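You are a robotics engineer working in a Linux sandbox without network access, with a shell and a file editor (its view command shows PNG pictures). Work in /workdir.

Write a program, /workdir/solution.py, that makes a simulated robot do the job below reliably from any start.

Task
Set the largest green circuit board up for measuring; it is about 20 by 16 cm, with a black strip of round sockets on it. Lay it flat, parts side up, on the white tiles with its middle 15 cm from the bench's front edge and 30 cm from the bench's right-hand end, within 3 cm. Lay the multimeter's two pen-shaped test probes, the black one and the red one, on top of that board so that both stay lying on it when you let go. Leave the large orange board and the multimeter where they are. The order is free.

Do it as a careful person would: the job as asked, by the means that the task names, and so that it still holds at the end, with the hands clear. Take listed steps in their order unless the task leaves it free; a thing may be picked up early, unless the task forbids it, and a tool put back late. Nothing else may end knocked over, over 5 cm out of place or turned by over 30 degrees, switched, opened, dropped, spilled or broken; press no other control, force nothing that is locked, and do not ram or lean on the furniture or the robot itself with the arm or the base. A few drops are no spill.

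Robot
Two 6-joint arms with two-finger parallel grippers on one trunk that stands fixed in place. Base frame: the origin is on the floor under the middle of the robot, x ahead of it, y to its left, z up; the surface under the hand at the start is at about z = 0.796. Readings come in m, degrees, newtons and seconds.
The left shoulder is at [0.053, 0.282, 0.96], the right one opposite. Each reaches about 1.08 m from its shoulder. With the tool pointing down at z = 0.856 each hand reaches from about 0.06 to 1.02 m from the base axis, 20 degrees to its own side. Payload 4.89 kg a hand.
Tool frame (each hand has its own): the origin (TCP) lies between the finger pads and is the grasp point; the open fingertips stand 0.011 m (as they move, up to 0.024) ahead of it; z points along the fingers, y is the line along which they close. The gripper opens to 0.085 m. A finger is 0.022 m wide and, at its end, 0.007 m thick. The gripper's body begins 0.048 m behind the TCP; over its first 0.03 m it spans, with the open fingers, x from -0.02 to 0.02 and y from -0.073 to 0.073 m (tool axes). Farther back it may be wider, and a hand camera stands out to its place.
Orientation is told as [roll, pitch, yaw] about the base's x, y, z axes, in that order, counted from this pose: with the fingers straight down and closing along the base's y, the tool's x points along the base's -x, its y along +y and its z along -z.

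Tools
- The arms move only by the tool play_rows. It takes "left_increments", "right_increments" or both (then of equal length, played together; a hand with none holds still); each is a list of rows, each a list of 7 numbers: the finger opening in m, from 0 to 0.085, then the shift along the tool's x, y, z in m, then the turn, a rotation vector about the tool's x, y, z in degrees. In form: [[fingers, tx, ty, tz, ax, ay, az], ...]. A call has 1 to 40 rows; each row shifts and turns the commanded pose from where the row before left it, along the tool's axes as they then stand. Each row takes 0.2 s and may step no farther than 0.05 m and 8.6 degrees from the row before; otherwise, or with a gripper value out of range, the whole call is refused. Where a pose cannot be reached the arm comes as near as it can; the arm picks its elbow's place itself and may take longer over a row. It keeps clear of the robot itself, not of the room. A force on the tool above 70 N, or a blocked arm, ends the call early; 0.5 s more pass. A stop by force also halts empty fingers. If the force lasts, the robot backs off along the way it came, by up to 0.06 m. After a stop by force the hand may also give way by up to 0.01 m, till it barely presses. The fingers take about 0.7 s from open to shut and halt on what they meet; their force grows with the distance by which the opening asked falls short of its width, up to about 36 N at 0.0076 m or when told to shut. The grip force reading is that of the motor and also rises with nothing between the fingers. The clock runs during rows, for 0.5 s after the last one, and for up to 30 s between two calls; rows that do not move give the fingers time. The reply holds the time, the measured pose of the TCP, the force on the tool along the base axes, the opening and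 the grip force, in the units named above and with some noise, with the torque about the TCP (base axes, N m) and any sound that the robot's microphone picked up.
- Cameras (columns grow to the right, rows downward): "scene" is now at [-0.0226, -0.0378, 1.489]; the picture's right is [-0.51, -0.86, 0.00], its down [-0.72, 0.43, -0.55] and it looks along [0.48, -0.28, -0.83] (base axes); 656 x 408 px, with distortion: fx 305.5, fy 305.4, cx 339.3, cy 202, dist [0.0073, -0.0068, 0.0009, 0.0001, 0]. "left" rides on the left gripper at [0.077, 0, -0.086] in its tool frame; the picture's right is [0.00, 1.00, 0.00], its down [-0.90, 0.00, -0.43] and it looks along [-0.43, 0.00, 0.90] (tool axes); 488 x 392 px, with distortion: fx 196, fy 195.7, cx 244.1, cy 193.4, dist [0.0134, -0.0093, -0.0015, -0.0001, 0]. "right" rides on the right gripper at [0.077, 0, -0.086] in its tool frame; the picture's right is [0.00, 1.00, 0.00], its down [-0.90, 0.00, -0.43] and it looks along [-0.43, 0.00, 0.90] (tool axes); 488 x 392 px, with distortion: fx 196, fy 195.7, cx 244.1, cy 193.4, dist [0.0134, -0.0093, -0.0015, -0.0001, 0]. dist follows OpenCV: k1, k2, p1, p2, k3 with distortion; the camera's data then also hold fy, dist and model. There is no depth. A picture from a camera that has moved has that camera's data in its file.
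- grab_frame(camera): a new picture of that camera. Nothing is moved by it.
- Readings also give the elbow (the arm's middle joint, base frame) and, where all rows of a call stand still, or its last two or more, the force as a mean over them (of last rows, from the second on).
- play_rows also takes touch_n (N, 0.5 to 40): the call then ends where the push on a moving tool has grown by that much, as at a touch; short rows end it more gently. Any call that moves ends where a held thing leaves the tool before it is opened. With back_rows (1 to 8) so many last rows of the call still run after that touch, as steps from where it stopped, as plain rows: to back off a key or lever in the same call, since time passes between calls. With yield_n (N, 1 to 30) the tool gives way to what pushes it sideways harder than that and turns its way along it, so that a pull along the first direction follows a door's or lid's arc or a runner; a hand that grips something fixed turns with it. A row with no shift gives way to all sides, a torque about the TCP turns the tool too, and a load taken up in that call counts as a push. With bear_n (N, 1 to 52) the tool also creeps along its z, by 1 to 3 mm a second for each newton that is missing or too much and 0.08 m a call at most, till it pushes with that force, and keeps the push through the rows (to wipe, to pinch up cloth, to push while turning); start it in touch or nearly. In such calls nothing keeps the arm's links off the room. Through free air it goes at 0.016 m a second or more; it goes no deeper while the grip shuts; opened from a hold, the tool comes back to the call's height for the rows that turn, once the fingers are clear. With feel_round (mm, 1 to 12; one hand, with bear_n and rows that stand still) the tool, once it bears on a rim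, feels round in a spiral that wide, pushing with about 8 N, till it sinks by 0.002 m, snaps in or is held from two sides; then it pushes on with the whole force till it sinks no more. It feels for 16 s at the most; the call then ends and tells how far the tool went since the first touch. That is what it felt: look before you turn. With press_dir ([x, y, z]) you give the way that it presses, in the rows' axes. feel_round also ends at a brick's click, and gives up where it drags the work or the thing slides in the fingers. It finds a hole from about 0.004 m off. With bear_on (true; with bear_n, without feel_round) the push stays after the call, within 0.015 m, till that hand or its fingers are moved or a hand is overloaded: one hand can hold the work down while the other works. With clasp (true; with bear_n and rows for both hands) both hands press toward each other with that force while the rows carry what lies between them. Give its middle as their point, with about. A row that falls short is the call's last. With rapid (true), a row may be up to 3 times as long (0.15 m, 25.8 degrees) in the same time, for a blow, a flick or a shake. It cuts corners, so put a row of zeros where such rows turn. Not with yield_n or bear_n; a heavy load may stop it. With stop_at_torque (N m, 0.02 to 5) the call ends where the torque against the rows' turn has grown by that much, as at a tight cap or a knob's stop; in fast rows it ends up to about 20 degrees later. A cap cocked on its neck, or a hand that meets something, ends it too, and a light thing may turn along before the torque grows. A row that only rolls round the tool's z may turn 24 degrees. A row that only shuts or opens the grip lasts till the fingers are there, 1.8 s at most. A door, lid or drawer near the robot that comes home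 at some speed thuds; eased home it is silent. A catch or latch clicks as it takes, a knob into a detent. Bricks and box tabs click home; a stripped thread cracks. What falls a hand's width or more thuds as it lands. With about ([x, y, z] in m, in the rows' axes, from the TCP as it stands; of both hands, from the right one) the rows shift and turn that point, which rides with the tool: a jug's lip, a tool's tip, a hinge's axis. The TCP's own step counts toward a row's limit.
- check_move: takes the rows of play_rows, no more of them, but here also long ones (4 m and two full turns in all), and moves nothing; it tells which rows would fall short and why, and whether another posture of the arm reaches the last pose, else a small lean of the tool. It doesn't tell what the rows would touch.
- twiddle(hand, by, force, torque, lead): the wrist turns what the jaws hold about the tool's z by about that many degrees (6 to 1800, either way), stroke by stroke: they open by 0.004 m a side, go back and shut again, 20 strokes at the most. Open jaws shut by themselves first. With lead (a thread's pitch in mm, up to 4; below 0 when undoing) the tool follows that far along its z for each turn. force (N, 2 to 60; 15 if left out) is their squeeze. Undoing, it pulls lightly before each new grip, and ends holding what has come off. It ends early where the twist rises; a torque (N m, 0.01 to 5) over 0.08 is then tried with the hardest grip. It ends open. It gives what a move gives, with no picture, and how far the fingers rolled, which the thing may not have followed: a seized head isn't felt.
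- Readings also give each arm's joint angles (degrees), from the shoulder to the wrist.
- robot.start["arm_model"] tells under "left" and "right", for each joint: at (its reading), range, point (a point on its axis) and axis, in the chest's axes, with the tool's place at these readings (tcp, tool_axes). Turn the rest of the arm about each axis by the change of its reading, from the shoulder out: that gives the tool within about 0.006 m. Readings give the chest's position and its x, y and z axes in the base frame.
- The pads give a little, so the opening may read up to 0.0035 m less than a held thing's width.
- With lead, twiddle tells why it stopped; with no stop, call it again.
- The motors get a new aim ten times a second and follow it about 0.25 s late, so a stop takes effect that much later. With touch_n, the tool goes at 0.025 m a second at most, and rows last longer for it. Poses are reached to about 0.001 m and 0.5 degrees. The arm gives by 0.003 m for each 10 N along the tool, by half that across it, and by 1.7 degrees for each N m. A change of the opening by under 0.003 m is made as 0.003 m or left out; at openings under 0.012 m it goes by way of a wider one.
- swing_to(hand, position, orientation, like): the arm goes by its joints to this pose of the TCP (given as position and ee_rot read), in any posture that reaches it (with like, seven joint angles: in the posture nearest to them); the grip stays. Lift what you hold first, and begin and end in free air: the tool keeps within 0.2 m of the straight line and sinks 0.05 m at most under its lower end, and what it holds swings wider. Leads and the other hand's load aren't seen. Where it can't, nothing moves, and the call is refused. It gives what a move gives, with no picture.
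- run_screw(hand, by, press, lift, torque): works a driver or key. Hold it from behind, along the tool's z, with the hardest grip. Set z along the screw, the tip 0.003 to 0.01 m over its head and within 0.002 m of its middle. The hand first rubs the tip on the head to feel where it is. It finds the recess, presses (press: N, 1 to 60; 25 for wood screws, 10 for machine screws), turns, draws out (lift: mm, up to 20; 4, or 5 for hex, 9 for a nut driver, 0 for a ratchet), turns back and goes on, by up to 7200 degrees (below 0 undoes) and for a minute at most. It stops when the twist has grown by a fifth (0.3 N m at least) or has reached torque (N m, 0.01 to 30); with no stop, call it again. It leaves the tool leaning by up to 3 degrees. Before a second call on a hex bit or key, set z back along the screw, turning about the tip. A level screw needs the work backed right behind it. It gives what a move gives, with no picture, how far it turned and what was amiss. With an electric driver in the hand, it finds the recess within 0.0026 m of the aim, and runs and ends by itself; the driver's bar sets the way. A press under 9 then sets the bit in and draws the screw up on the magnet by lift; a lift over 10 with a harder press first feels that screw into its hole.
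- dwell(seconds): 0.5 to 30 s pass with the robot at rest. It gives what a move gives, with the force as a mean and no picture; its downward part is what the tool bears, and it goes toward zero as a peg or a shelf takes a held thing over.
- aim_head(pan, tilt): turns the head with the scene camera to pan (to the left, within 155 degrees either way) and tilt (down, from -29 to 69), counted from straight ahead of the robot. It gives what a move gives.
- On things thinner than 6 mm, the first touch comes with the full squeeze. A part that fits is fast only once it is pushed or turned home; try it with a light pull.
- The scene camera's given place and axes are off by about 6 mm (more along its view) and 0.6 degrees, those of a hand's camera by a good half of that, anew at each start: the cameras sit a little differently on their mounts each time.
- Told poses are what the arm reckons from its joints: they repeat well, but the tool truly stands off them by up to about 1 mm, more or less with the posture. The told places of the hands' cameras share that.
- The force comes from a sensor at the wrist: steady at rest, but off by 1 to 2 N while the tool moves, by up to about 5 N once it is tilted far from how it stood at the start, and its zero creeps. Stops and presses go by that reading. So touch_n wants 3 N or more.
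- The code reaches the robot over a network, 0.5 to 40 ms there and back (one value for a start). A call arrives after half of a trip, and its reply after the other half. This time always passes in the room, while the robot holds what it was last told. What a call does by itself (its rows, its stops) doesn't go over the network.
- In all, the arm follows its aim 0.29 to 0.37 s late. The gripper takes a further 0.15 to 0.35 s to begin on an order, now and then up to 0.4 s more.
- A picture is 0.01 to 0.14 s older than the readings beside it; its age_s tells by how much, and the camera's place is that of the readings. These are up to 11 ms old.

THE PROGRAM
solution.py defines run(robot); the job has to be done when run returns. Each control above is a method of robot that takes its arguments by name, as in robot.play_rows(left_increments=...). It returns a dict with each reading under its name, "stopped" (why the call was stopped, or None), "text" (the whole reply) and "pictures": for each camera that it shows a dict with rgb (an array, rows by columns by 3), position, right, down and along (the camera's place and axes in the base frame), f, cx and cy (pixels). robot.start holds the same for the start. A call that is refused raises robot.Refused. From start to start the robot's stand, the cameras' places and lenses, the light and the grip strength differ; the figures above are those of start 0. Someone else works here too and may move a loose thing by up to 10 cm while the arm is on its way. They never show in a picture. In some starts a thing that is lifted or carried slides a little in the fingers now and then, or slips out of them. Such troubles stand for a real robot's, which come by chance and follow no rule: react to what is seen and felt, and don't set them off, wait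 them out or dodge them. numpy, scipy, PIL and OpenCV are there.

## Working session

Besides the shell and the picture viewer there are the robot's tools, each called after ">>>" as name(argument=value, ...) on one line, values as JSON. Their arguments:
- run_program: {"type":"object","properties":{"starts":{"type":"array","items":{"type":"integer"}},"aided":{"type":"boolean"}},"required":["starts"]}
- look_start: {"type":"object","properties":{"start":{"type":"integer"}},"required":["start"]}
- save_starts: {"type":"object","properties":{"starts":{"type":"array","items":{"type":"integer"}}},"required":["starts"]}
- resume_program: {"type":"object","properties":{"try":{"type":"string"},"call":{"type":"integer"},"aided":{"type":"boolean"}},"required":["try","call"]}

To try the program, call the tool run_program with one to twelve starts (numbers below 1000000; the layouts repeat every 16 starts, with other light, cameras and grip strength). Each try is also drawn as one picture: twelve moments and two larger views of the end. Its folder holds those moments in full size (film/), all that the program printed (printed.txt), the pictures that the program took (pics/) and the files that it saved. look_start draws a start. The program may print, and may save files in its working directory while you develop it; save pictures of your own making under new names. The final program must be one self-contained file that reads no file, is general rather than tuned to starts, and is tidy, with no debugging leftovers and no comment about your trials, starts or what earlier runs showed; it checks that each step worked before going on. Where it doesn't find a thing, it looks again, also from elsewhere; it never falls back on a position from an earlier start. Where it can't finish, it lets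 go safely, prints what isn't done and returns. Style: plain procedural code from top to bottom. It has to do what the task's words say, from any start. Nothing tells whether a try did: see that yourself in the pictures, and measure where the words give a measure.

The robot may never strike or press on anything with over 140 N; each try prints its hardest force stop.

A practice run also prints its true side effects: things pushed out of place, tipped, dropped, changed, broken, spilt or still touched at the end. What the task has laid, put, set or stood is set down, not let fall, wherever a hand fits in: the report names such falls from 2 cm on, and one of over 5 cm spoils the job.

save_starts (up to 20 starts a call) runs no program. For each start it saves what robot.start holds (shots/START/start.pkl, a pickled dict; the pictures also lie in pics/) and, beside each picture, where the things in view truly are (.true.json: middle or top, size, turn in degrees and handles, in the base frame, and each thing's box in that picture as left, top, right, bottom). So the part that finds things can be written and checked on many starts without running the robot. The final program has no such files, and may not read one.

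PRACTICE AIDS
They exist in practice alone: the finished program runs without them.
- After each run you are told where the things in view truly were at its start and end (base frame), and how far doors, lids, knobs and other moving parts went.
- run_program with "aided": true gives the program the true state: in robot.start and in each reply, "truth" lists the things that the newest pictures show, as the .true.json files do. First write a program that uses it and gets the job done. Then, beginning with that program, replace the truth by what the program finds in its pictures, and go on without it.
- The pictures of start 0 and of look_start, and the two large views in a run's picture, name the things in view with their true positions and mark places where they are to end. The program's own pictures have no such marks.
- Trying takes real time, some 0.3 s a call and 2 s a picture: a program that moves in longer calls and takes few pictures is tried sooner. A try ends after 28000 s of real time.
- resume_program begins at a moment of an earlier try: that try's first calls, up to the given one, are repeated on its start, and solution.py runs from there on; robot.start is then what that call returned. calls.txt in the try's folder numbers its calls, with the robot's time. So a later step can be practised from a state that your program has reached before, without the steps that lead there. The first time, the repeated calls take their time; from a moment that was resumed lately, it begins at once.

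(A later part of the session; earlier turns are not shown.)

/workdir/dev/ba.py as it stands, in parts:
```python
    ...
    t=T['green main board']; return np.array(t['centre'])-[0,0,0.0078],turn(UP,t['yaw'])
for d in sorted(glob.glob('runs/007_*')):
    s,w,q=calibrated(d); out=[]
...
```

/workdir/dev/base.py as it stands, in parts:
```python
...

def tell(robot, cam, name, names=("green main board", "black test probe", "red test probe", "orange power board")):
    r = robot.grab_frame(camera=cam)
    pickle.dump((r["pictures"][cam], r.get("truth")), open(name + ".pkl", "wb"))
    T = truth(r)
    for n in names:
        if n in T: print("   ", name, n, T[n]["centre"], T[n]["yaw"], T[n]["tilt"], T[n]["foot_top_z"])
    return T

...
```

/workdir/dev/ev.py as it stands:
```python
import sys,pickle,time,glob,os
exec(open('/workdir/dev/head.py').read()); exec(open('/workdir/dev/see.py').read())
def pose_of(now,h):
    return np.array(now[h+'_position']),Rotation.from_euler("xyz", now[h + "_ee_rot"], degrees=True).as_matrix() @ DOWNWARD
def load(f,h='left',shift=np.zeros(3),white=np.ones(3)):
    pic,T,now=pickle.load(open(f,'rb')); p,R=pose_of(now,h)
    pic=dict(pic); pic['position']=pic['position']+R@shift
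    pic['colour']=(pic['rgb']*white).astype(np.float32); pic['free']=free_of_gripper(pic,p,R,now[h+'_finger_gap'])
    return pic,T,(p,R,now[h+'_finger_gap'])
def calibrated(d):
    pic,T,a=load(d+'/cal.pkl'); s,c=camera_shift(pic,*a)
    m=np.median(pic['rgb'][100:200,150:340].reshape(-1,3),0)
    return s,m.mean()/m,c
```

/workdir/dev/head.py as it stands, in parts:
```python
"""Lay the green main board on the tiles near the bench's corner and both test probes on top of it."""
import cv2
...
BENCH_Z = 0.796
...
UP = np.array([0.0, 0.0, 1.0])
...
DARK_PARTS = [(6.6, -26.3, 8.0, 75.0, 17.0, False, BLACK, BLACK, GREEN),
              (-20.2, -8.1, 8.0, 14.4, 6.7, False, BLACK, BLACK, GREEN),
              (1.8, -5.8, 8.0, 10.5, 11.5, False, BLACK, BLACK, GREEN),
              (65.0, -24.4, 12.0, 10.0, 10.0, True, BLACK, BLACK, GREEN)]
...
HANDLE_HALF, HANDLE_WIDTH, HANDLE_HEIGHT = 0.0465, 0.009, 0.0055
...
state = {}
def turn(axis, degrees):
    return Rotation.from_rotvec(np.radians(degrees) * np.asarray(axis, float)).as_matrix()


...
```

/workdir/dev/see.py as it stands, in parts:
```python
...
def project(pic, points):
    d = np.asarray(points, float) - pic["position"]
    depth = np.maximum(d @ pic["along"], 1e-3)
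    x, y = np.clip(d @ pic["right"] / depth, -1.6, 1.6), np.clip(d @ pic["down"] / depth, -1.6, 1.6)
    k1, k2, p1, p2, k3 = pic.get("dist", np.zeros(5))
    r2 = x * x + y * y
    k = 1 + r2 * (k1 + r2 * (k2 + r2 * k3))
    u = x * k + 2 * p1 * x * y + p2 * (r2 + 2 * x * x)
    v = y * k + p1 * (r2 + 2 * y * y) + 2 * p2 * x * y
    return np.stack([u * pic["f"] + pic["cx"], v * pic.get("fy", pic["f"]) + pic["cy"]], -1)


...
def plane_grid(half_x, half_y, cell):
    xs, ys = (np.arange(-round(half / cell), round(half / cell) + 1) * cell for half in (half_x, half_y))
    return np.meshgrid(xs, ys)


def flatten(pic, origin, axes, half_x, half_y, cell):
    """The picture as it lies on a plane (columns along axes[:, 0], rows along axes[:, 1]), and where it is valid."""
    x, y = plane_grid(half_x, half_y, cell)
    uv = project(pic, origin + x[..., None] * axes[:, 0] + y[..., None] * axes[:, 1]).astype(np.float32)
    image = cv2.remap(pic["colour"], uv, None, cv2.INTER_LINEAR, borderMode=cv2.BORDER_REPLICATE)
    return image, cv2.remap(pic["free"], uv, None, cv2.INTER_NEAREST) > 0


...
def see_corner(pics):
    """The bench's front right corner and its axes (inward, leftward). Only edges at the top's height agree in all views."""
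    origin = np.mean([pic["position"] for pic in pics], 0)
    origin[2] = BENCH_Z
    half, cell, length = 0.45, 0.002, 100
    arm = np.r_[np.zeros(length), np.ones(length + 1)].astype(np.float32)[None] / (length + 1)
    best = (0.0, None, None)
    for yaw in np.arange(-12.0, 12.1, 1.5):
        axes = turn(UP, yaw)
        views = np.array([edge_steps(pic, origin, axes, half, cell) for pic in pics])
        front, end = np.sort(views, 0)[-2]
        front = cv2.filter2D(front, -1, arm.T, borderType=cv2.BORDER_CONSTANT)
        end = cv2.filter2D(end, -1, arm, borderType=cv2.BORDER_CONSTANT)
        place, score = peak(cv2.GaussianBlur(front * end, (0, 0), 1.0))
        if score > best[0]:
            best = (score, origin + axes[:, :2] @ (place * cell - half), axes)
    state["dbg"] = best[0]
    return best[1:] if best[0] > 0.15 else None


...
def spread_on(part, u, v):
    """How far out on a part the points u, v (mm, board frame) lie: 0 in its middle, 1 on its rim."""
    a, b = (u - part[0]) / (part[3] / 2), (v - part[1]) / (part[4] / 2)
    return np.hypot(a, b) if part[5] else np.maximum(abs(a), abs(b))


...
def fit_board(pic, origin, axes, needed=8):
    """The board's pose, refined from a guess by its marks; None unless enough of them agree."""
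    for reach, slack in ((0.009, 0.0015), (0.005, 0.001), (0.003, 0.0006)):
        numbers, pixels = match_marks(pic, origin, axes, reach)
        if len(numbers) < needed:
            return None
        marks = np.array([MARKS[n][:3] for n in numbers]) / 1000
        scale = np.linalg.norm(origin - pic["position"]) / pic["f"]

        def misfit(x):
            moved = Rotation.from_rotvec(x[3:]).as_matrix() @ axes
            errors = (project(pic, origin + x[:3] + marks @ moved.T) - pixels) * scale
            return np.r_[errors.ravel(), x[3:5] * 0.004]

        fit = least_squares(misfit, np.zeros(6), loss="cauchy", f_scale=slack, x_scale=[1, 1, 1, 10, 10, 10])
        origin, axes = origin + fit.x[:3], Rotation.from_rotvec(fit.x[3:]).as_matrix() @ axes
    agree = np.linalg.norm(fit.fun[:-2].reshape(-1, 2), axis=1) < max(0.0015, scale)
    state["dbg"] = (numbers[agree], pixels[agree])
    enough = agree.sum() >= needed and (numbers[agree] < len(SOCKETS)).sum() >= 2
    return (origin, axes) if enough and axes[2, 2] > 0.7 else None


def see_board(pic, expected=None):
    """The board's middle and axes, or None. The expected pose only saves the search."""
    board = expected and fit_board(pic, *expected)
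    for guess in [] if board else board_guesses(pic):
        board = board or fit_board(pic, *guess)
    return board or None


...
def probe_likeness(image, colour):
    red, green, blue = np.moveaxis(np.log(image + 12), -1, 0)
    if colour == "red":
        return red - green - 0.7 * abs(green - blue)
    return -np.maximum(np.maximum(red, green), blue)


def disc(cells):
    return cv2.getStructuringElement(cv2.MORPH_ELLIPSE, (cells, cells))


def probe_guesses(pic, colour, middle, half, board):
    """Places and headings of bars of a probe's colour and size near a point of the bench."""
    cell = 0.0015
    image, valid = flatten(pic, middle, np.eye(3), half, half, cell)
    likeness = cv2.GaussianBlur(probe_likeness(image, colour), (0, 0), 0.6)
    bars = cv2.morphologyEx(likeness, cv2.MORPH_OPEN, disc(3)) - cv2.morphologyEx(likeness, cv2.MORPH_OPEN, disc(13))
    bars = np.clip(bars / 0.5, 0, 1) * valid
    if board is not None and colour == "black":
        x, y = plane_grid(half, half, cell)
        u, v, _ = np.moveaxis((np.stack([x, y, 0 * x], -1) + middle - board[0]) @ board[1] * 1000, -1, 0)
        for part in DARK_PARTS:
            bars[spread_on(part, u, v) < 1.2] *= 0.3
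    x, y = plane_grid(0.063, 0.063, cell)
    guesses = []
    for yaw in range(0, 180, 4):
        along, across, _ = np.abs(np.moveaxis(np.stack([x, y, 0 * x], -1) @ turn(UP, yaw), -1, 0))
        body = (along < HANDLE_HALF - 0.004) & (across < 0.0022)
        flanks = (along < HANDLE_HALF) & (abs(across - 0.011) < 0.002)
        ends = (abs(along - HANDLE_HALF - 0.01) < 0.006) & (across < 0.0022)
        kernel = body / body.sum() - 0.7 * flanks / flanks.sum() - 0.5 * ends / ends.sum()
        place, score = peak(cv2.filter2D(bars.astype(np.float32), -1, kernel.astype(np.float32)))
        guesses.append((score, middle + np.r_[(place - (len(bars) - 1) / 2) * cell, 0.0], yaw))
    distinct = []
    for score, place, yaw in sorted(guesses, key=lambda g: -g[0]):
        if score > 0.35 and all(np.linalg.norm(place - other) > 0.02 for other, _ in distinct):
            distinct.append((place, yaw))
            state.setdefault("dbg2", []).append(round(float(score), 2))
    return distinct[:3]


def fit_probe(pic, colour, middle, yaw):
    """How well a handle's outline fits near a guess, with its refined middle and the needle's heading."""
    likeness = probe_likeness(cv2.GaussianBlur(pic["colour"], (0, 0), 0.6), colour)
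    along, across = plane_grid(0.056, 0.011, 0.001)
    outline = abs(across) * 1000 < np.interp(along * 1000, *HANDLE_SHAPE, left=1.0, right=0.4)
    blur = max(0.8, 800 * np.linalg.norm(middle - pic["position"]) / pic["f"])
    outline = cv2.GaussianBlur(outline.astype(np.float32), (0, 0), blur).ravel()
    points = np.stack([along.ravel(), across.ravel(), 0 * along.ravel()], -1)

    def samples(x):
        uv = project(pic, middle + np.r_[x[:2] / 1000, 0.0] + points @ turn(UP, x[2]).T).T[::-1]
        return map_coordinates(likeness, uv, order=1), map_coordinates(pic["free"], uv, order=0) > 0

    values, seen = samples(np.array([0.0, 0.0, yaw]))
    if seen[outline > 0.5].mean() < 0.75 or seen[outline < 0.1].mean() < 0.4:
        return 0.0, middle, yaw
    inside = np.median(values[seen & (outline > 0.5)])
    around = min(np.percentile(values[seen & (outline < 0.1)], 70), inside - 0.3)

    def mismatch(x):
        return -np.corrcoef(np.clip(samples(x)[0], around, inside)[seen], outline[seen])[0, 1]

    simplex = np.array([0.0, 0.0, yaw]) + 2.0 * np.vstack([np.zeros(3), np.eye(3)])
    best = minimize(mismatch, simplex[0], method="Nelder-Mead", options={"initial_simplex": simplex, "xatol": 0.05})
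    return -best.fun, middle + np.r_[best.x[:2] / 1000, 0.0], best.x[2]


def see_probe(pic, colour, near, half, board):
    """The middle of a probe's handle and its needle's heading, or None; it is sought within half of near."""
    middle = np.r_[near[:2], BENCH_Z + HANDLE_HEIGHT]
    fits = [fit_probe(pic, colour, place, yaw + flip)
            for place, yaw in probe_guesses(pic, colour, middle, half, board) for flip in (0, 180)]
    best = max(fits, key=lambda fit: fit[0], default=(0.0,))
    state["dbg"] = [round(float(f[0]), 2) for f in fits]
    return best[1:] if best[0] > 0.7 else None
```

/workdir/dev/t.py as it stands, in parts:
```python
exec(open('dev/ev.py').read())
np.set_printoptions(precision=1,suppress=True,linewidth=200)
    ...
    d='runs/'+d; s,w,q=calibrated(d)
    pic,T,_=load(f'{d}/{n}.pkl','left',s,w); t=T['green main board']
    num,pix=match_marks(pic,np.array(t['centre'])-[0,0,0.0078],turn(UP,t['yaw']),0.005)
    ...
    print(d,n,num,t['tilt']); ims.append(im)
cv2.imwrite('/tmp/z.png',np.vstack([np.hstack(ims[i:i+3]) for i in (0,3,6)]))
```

```bash
cd /workdir; python3 - <<'E'
import re
s=open('dev/see.py').read()
s=s.replace('''    state["dbg"] = best[0]
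''','').replace('''    state["dbg"] = (numbers[agree], pixels[agree])
''','')
i=s.index('def probe_guesses'); j=s.index('def fit_probe')
s=s[:i]+'''def probe_guesses(pic, colour, middle, half, board):
    """Places and headings of bars of a probe's colour and size on the bench, within half of a point."""
    cell = 0.0015
    image, valid = flatten(pic, middle, np.eye(3), half, half, cell)
    x, y = plane_grid(half, half, cell)
    points = np.stack([x, y, 0 * x], -1) + middle
    corner, bench_axes = state["bench"]
    valid &= (((points - corner) @ bench_axes)[..., :2] > 0.005).all(-1)
    likeness = cv2.GaussianBlur(probe_likeness(image, colour), (0, 0), 0.6)
    bars = cv2.morphologyEx(likeness, cv2.MORPH_OPEN, disc(3)) - cv2.morphologyEx(likeness, cv2.MORPH_OPEN, disc(13))
    bars = (np.clip(bars / 0.5, 0, 1) * valid).astype(np.float32)
    if board and colour == "black":
        u, v, _ = np.moveaxis((points - board[0]) @ board[1] * 1000, -1, 0)
        for part in DARK_PARTS:
            bars[spread_on(part, u, v) < 1.2] *= 0.3
    x, y = plane_grid(0.063, 0.063, cell)
    yaws, scores = np.arange(0, 180, 4), []
    for yaw in yaws:
        along, across, _ = np.abs(np.moveaxis(np.stack([x, y, 0 * x], -1) @ turn(UP, yaw), -1, 0))
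        body = (along < HANDLE_HALF - 0.004) & (across < 0.0022)
        flanks = (along < HANDLE_HALF) & (abs(across - 0.011) < 0.002)
        ends = (abs(along - HANDLE_HALF - 0.01) < 0.006) & (across < 0.0022)
        kernel = body / body.sum() - 0.7 * flanks / flanks.sum() - 0.5 * ends / ends.sum()
        scores.append(cv2.filter2D(bars, -1, kernel.astype(np.float32), borderType=cv2.BORDER_CONSTANT))
    score, yaw = np.max(scores, 0), yaws[np.argmax(scores, 0)]
    guesses = []
    while score.max() > 0.3 and len(guesses) < 8:
        best = np.unravel_index(score.argmax(), score.shape)
        guesses.append((points[best], yaw[best]))
        along, across, _ = np.abs(np.moveaxis((points - points[best]) @ turn(UP, yaw[best]), -1, 0))
        score[(along < HANDLE_HALF) & (across < 0.012)] = 0
    return guesses


'''+s[j:]
s=s.replace('''    state["dbg"] = [round(float(f[0]), 2) for f in fits]
    return best[1:] if best[0] > 0.7 else None''','''    return best[1:] if best[0] > 0.85 else None''')
open('dev/see.py','w').write(s)
E
cat > dev/t2.py <<'E'
exec(open('dev/ev.py').read())
np.set_printoptions(precision=1,suppress=True,linewidth=200)
OFF={0:(0,0),3:(0,0),6:(0,0),9:(0,0),2:(0,.05),7:(.05,.05)}
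for d in sorted(glob.glob('runs/007_*')):
    s,w,q=calibrated(d); o=OFF[int(d[-1])]
    state['bench']=(np.array([0.4005+o[0],-0.44+o[1],BENCH_Z]),np.eye(3))
    for c in ('black','red'):
      out=[]
      for n in ['over','placed0',c+'_near0',c+'_hover0','end']:
        pic,T,_=load(f'{d}/{n}.pkl','left',s,w) if os.path.exists(f'{d}/{n}.pkl') else load(f'{d}/placed1.pkl','left',s,w)
        t=T.get('green main board'); B=t and (np.array(t['centre'])-[0,0,0.0078],turn(UP,t['yaw']))
        tp=T.get(c+' test probe')
        if not tp: continue
        A=turn(UP,tp['yaw']); g=np.array(tp['centre'])-0.0095*A[:,0]
        t0=time.time()
        mid=np.r_[g[:2] if '_' in n else pic['position'][:2]+[0.1,0],BENCH_Z+HANDLE_HEIGHT]
        G=probe_guesses(pic,c,mid,0.12 if '_' in n else 0.35,B)
        F=[[fit_probe(pic,c,p,y+f) for f in (0,180)] for p,y in G]
        true=[i for i,f in enumerate(F) if np.linalg.norm(max(f,key=lambda x:x[0])[1]-g)<0.012]
        false=max([max(x[0] for x in f) for i,f in enumerate(F) if i not in true],default=0)
        if true:
            f=sorted(F[true[0]],key=lambda x:-x[0])
            out.append(f"{n[-6:]} #{true[0]}/{len(G)} {f[0][0]:.2f}/{f[1][0]:.2f} x{false:.2f} {((f[0][1]-g)@A*1e3)[:2]} {round((f[0][2]-tp['yaw']+180)%360-180)}")
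        else: out.append(f"{n} MISS x{false:.2f}")
        dt=time.time()-t0
      print(d[-1],c,'|'.join(out).replace(', ',','))
print(dt)
E
python3 dev/t2.py
```

```text
0 black over #2/8 0.97/0.96 x0.88 [-0.3 -0.9] 0|laced0 #0/8 0.94/0.93 x0.78 [-0.9 -0.2] -2|_near0 #0/8 0.95/0.92 x0.51 [-1.2  0.3] -1|hover0 #0/7 0.91/0.88 x0.48 [-1.2  0. ] -1|end MISS x0.80
0 red over #0/8 0.98/0.97 x0.68 [-0.6 -0.3] 0|laced0 #0/5 0.96/0.94 x0.63 [ 0.1 -0.2] -3|_near0 #0/3 0.98/0.95 x0.41 [-1.6  0.8] 0|hover0 #0/3 0.97/0.94 x0.47 [-1.5  0.5] 0|end #0/7 0.97/0.95 x0.77 [-0.  -2.7] 1
2 black over #0/8 0.97/0.96 x0.88 [ 0.5 -1.3] 0|laced0 #0/8 0.94/0.93 x0.81 [-1.6 -0.5] -3|_near0 #0/8 0.94/0.92 x0.54 [0.7 0.4] -1|hover0 #0/7 0.92/0.89 x0.58 [1.1 0.5] -1|end #4/8 0.90/0.88 x0.75 [ 0.6 -2. ] -1
2 red over #0/8 0.99/0.97 x0.66 [ 0.3 -0.7] 0|laced0 #0/4 0.96/0.95 x0.66 [-0.9 -0.5] -3|_near0 #0/3 0.97/0.95 x0.44 [0.1 1.1] 0|hover0 #0/3 0.97/0.94 x0.38 [0.4 1.1] 0|end #0/7 0.97/0.95 x0.76 [ 0.3 -2.2] -1
3 black over #2/8 0.98/0.96 x0.80 [ 0.5 -3.1] 0|laced0 #0/8 0.96/0.95 x0.84 [ 1.6 -1.6] -2|_near0 #0/8 0.95/0.92 x0.54 [2.5 0.1] 0|hover0 #0/8 0.90/0.87 x0.58 [ 2.4 -0.1] -1|end #1/8 0.94/0.92 x0.80 [ 1.4 -2.4] -1
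3 red over #0/8 0.99/0.97 x0.65 [ 0.7 -2.5] 0|laced0 #0/4 0.97/0.95 x0.65 [ 2.3 -2.1] -3|_near0 #0/3 0.96/0.94 x0.39 [1.6 0.9] 0|hover0 #0/4 0.96/0.93 x0.45 [1.6 0.5] 0|end #0/7 0.97/0.96 x0.76 [ 1. -4.] 0
6 black over #2/8 0.97/0.96 x0.89 [-0.8 -2.6] 0|laced0 #0/8 0.94/0.92 x0.80 [0.1 0.3] -2|_near0 #0/8 0.93/0.91 x0.50 [1.5 1.1] 0|hover0 #0/7 0.91/0.88 x0.47 [2.2 1.1] 0|end #3/8 0.89/0.87 x0.78 [ 1. -2.] -1
6 red over #0/8 0.99/0.97 x0.68 [-0.9 -2.2] 0|laced0 #0/5 0.96/0.95 x0.66 [0.9 0.1] -2|_near0 #0/3 0.97/0.94 x0.43 [0.9 1.4] 0|hover0 #0/3 0.96/0.93 x0.33 [0.8 1.4] 0|end #0/8 0.98/0.96 x0.77 [ 1.  -2.2] 1
7 black over #0/8 0.96/0.94 x0.85 [ 1.4 -3.1] 0|laced0 #0/8 0.95/0.93 x0.82 [ 0.7 -2. ] -2|_near0 #0/8 0.95/0.93 x0.56 [ 3.1 -0.3] 0|hover0 #0/8 0.91/0.89 x0.55 [ 2.7 -0.2] 0|end #1/8 0.92/0.90 x0.82 [ 0.6 -4.2] -1
7 red over #0/8 0.98/0.97 x0.67 [ 1.3 -2.8] -1|laced0 #0/5 0.96/0.95 x0.65 [ 2.2 -2.5] -3|_near0 #0/3 0.97/0.95 x0.38 [2.2 0.4] 0|hover0 #0/4 0.96/0.93 x0.41 [2.4 0.6] 0|end #0/7 0.97/0.96 x0.75 [ 1.3 -4.8] 1
9 black over #2/8 0.97/0.96 x0.84 [-0.2 -2.4] 0|laced0 #0/8 0.95/0.93 x0.80 [ 1.  -1.2] -2|_near0 #0/8 0.95/0.92 x0.56 [ 0.8 -0.1] 0|hover0 #0/8 0.92/0.89 x0.48 [ 1.1 -0.3] 0|end #2/8 0.88/0.87 x0.79 [-0.2 -2.8] -1
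9 red over #0/8 0.99/0.98 x0.69 [-0.2 -1.9] 0|laced0 #0/5 0.96/0.95 x0.65 [ 2.3 -1.5] -2|_near0 #0/4 0.98/0.95 x0.44 [0.6 0.5] 0|hover0 #0/5 0.97/0.94 x0.44 [0.3 0.2] 0|end #0/6 0.97/0.95 x0.76 [ 1.6 -3.5] 1
0.9926469326019287
```

```bash
cd /workdir; cat > /tmp/v.py <<'E'
exec(open('dev/ev.py').read())
OFF={0:(0,0),3:(0,0),6:(0,0),9:(0,0),2:(0,.05),7:(.05,.05)}
ims=[]
for k,n in ((0,'end'),(9,'end'),(6,'over')):
    d=f'runs/007_start{k}'
    s,w,q=calibrated(d); o=OFF[k]
    state['bench']=(np.array([0.4005+o[0],-0.44+o[1],BENCH_Z]),np.eye(3))
    pic,T,_=load(f'{d}/{n}.pkl','left',s,w)
    B=see_board(pic)
    mid=np.r_[pic['position'][:2]+[0.1,0],BENCH_Z+HANDLE_HEIGHT]
    G=probe_guesses(pic,'black',mid,0.35,B)
    im=cv2.resize(np.ascontiguousarray(pic['rgb'][:,:,::-1]),None,fx=2,fy=2,interpolation=cv2.INTER_CUBIC)
    for i,(p,y) in enumerate(G):
        f=max((fit_probe(pic,'black',p,y+a) for a in (0,180)),key=lambda x:x[0])
        a=turn(UP,f[2])[:,0]*0.0465
        uv=(project(pic,[f[1]-a,f[1]+a])*2+0.5).astype(int)
        cv2.line(im,tuple(uv[0]),tuple(uv[1]),(255,0,255),1); cv2.putText(im,f'{i}:{f[0]:.2f}',tuple(uv[0]),0,0.5,(0,0,255),2)
    ims.append(im[:520,200:900] if n=='end' else im[:520,:])
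    print(T['black test probe'])
cv2.imwrite('/tmp/z.png',np.vstack([np.hstack(ims[:2]),np.pad(ims[2],((0,0),(0,1400-976),(0,0)))]))
E
python3 /tmp/v.py
```

```text
{'name': 'black test probe', 'centre': [0.564, -0.103, 0.805], 'size': [0.112, 0.014, 0.014], 'yaw': 86.0, 'tilt': 22, 'foot_top_z': [0.794, 0.817]}
{'name': 'black test probe', 'centre': [0.567, -0.103, 0.805], 'size': [0.112, 0.014, 0.014], 'yaw': 86.0, 'tilt': 18, 'foot_top_z': [0.794, 0.816]}
{'name': 'black test probe', 'centre': [0.683, 0.051, 0.802], 'size': [0.112, 0.014, 0.014], 'yaw': 91.0, 'tilt': 2, 'foot_top_z': [0.793, 0.811]}
```

View /tmp/z.png

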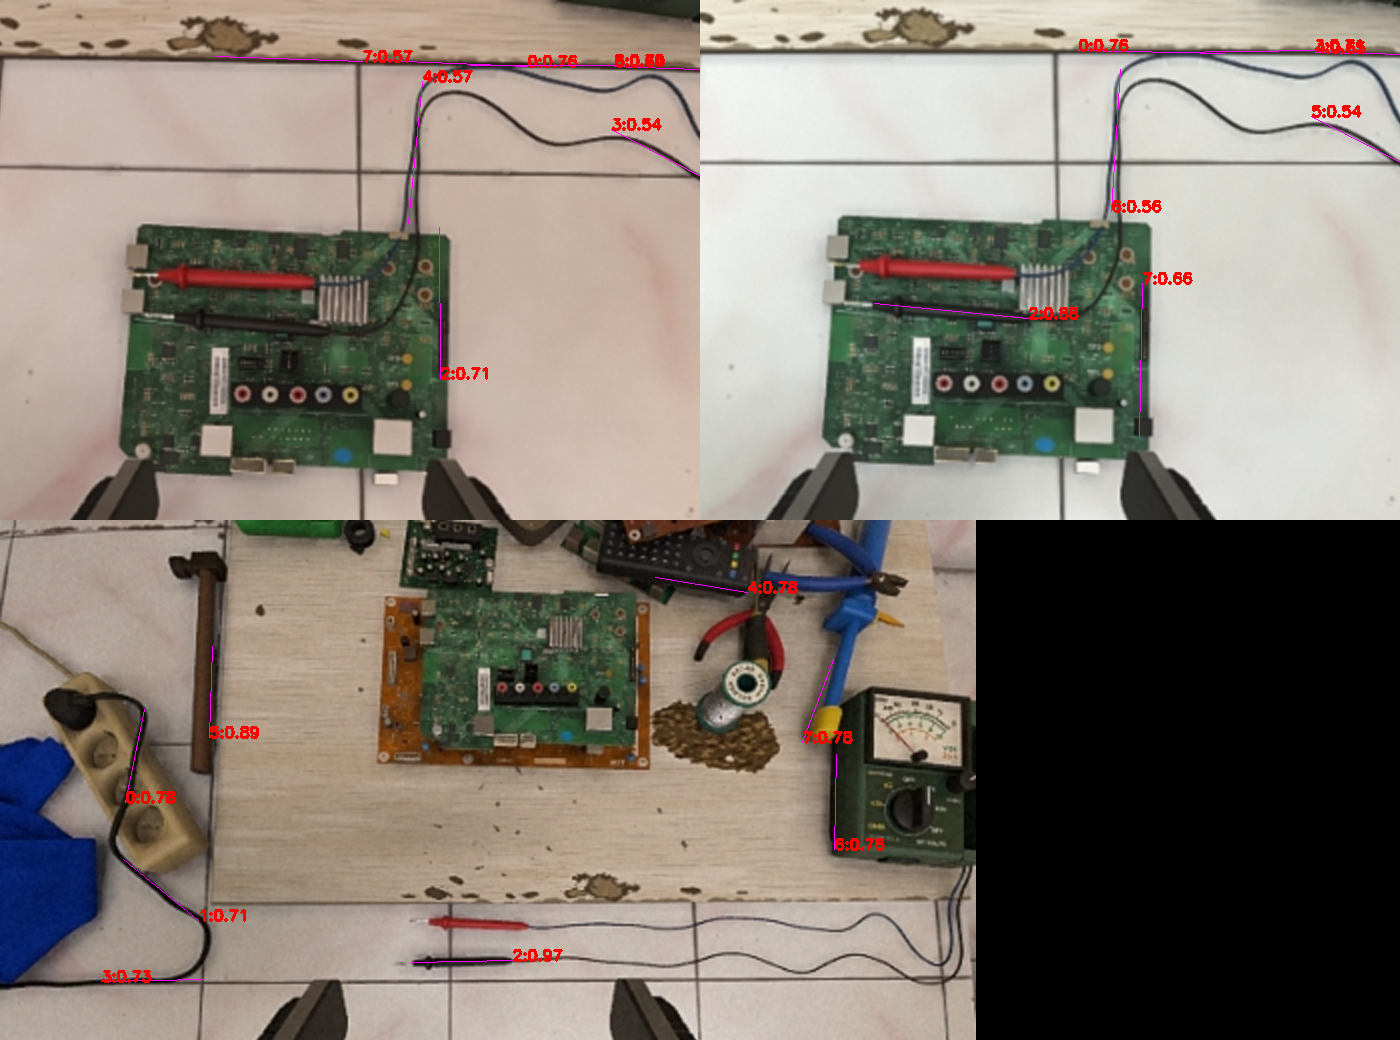

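```bash
cd /workdir; python3 - <<'E'
s=open('dev/see.py').read()
s=s.replace('''    red, green, blue = np.moveaxis(np.log(image + 12), -1, 0)
    if colour == "red":
        return red - green - 0.7 * abs(green - blue)
    return -np.maximum(np.maximum(red, green), blue)
''','''    levels = np.log(image + 12)
    if colour == "black":
        return levels.min(-1) - 2 * levels.max(-1)
    red, green, blue = np.moveaxis(levels, -1, 0)
    return red - green - 0.7 * abs(green - blue)
''').replace("plane_grid(0.056, 0.011, 0.001)","plane_grid(0.068, 0.011, 0.001)").replace("np.clip(bars / 0.5, 0, 1)","np.clip(bars / 0.7, 0, 1)")
open('dev/see.py','w').write(s)
E
python3 dev/t2.py
```

```text
0 black over #1/8 0.97/0.96 x0.78 [-0.4 -0.9] 0|laced0 #0/8 0.95/0.93 x0.66 [-0.9 -0.2] -2|_near0 #0/3 0.95/0.92 x0.00 [-1.2  0.3] -1|hover0 #0/4 0.92/0.89 x0.30 [-1.1  0. ] -1|end #1/8 0.90/0.89 x0.75 [-0.9 -1.2] -1
0 red over #0/6 0.98/0.97 x0.71 [-0.6 -0.3] 0|laced0 #0/4 0.96/0.94 x0.66 [ 0.1 -0.2] -3|_near0 #0/3 0.97/0.95 x0.37 [-1.6  0.9] 0|hover0 #0/4 0.96/0.94 x0.37 [-1.5  0.5] 0|end #0/5 0.97/0.95 x0.70 [ 0.  -2.7] 1
2 black over #0/8 0.97/0.96 x0.82 [ 0.6 -1.3] 0|laced0 #0/8 0.94/0.93 x0.72 [-1.6 -0.4] -3|_near0 #0/4 0.94/0.92 x0.11 [0.6 0.5] -1|hover0 #0/4 0.92/0.90 x0.28 [1.1 0.6] -1|end #0/8 0.92/0.91 x0.70 [ 0.9 -2.1] -1
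2 red over #0/5 0.98/0.97 x0.68 [ 0.3 -0.7] 0|laced0 #0/4 0.96/0.94 x0.68 [-0.9 -0.5] -3|_near0 #0/3 0.97/0.94 x0.39 [0.1 1.1] 0|hover0 #0/3 0.96/0.94 x0.38 [0.4 1.1] 0|end #0/6 0.97/0.95 x0.67 [ 0.3 -2.2] 0
3 black over #0/8 0.98/0.97 x0.84 [ 0.5 -3.1] 0|laced0 #0/8 0.96/0.95 x0.67 [ 1.5 -1.6] -2|_near0 #0/4 0.95/0.93 x0.27 [2.5 0.2] -1|hover0 #0/4 0.91/0.89 x0.33 [2.3 0. ] 0|end #0/8 0.94/0.93 x0.74 [ 1.5 -2.6] -1
3 red over #0/4 0.98/0.97 x0.68 [ 0.6 -2.5] 0|laced0 #0/4 0.96/0.95 x0.67 [ 2.3 -2.2] -3|_near0 #0/3 0.96/0.94 x0.37 [1.6 0.9] 0|hover0 #0/3 0.96/0.93 x0.40 [1.6 0.5] 0|end #0/7 0.97/0.96 x0.65 [ 1. -4.] 0
6 black over #2/8 0.98/0.96 x0.83 [-0.8 -2.6] 0|laced0 #0/8 0.94/0.93 x0.73 [-0.6  0.4] -2|_near0 #0/5 0.93/0.91 x0.44 [1.5 1.1] 0|hover0 #0/4 0.91/0.89 x0.00 [2.2 1.1] 0|end #0/8 0.91/0.89 x0.71 [ 1.4 -2.1] -1
6 red over #0/7 0.98/0.97 x0.71 [-0.9 -2.2] 0|laced0 #0/6 0.96/0.95 x0.68 [0.9 0.1] -2|_near0 #0/3 0.97/0.94 x0.38 [0.9 1.4] 0|hover0 #0/3 0.96/0.93 x0.29 [0.8 1.4] 0|end #0/5 0.98/0.96 x0.67 [ 1.1 -2.2] 1
7 black over #0/8 0.97/0.95 x0.83 [ 1.5 -3.1] 0|laced0 #0/8 0.95/0.93 x0.72 [ 0.7 -2. ] -2|_near0 #0/5 0.95/0.93 x0.52 [ 3.2 -0.3] 0|hover0 #0/5 0.91/0.89 x0.52 [ 2.8 -0.2] 0|end #0/8 0.93/0.91 x0.64 [ 0.7 -4.3] 0
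7 red over #0/6 0.98/0.96 x0.70 [ 1.3 -2.8] -1|laced0 #0/4 0.96/0.95 x0.67 [ 2.2 -2.5] -3|_near0 #0/4 0.97/0.94 x0.37 [2.2 0.4] 0|hover0 #0/4 0.96/0.93 x0.40 [2.3 0.6] 0|end #0/6 0.97/0.96 x0.67 [ 1.3 -4.8] 1
9 black over #2/8 0.97/0.96 x0.80 [-0.3 -2.4] 0|laced0 #0/8 0.95/0.93 x0.71 [ 1.7 -1.3] -2|_near0 #0/4 0.95/0.92 x0.51 [ 0.8 -0.1] 0|hover0 #0/4 0.92/0.89 x0.28 [ 1.1 -0.3] 0|end #0/8 0.91/0.90 x0.71 [ 0.5 -3. ] -1
9 red over #0/5 0.98/0.97 x0.71 [-0.2 -1.9] 0|laced0 #0/5 0.96/0.95 x0.67 [ 2.4 -1.5] -2|_near0 #0/4 0.97/0.95 x0.37 [0.6 0.5] 0|hover0 #0/4 0.96/0.94 x0.28 [0.3 0.2] 0|end #0/6 0.97/0.95 x0.67 [ 1.3 -3.5] 1
0.8182706832885742
```

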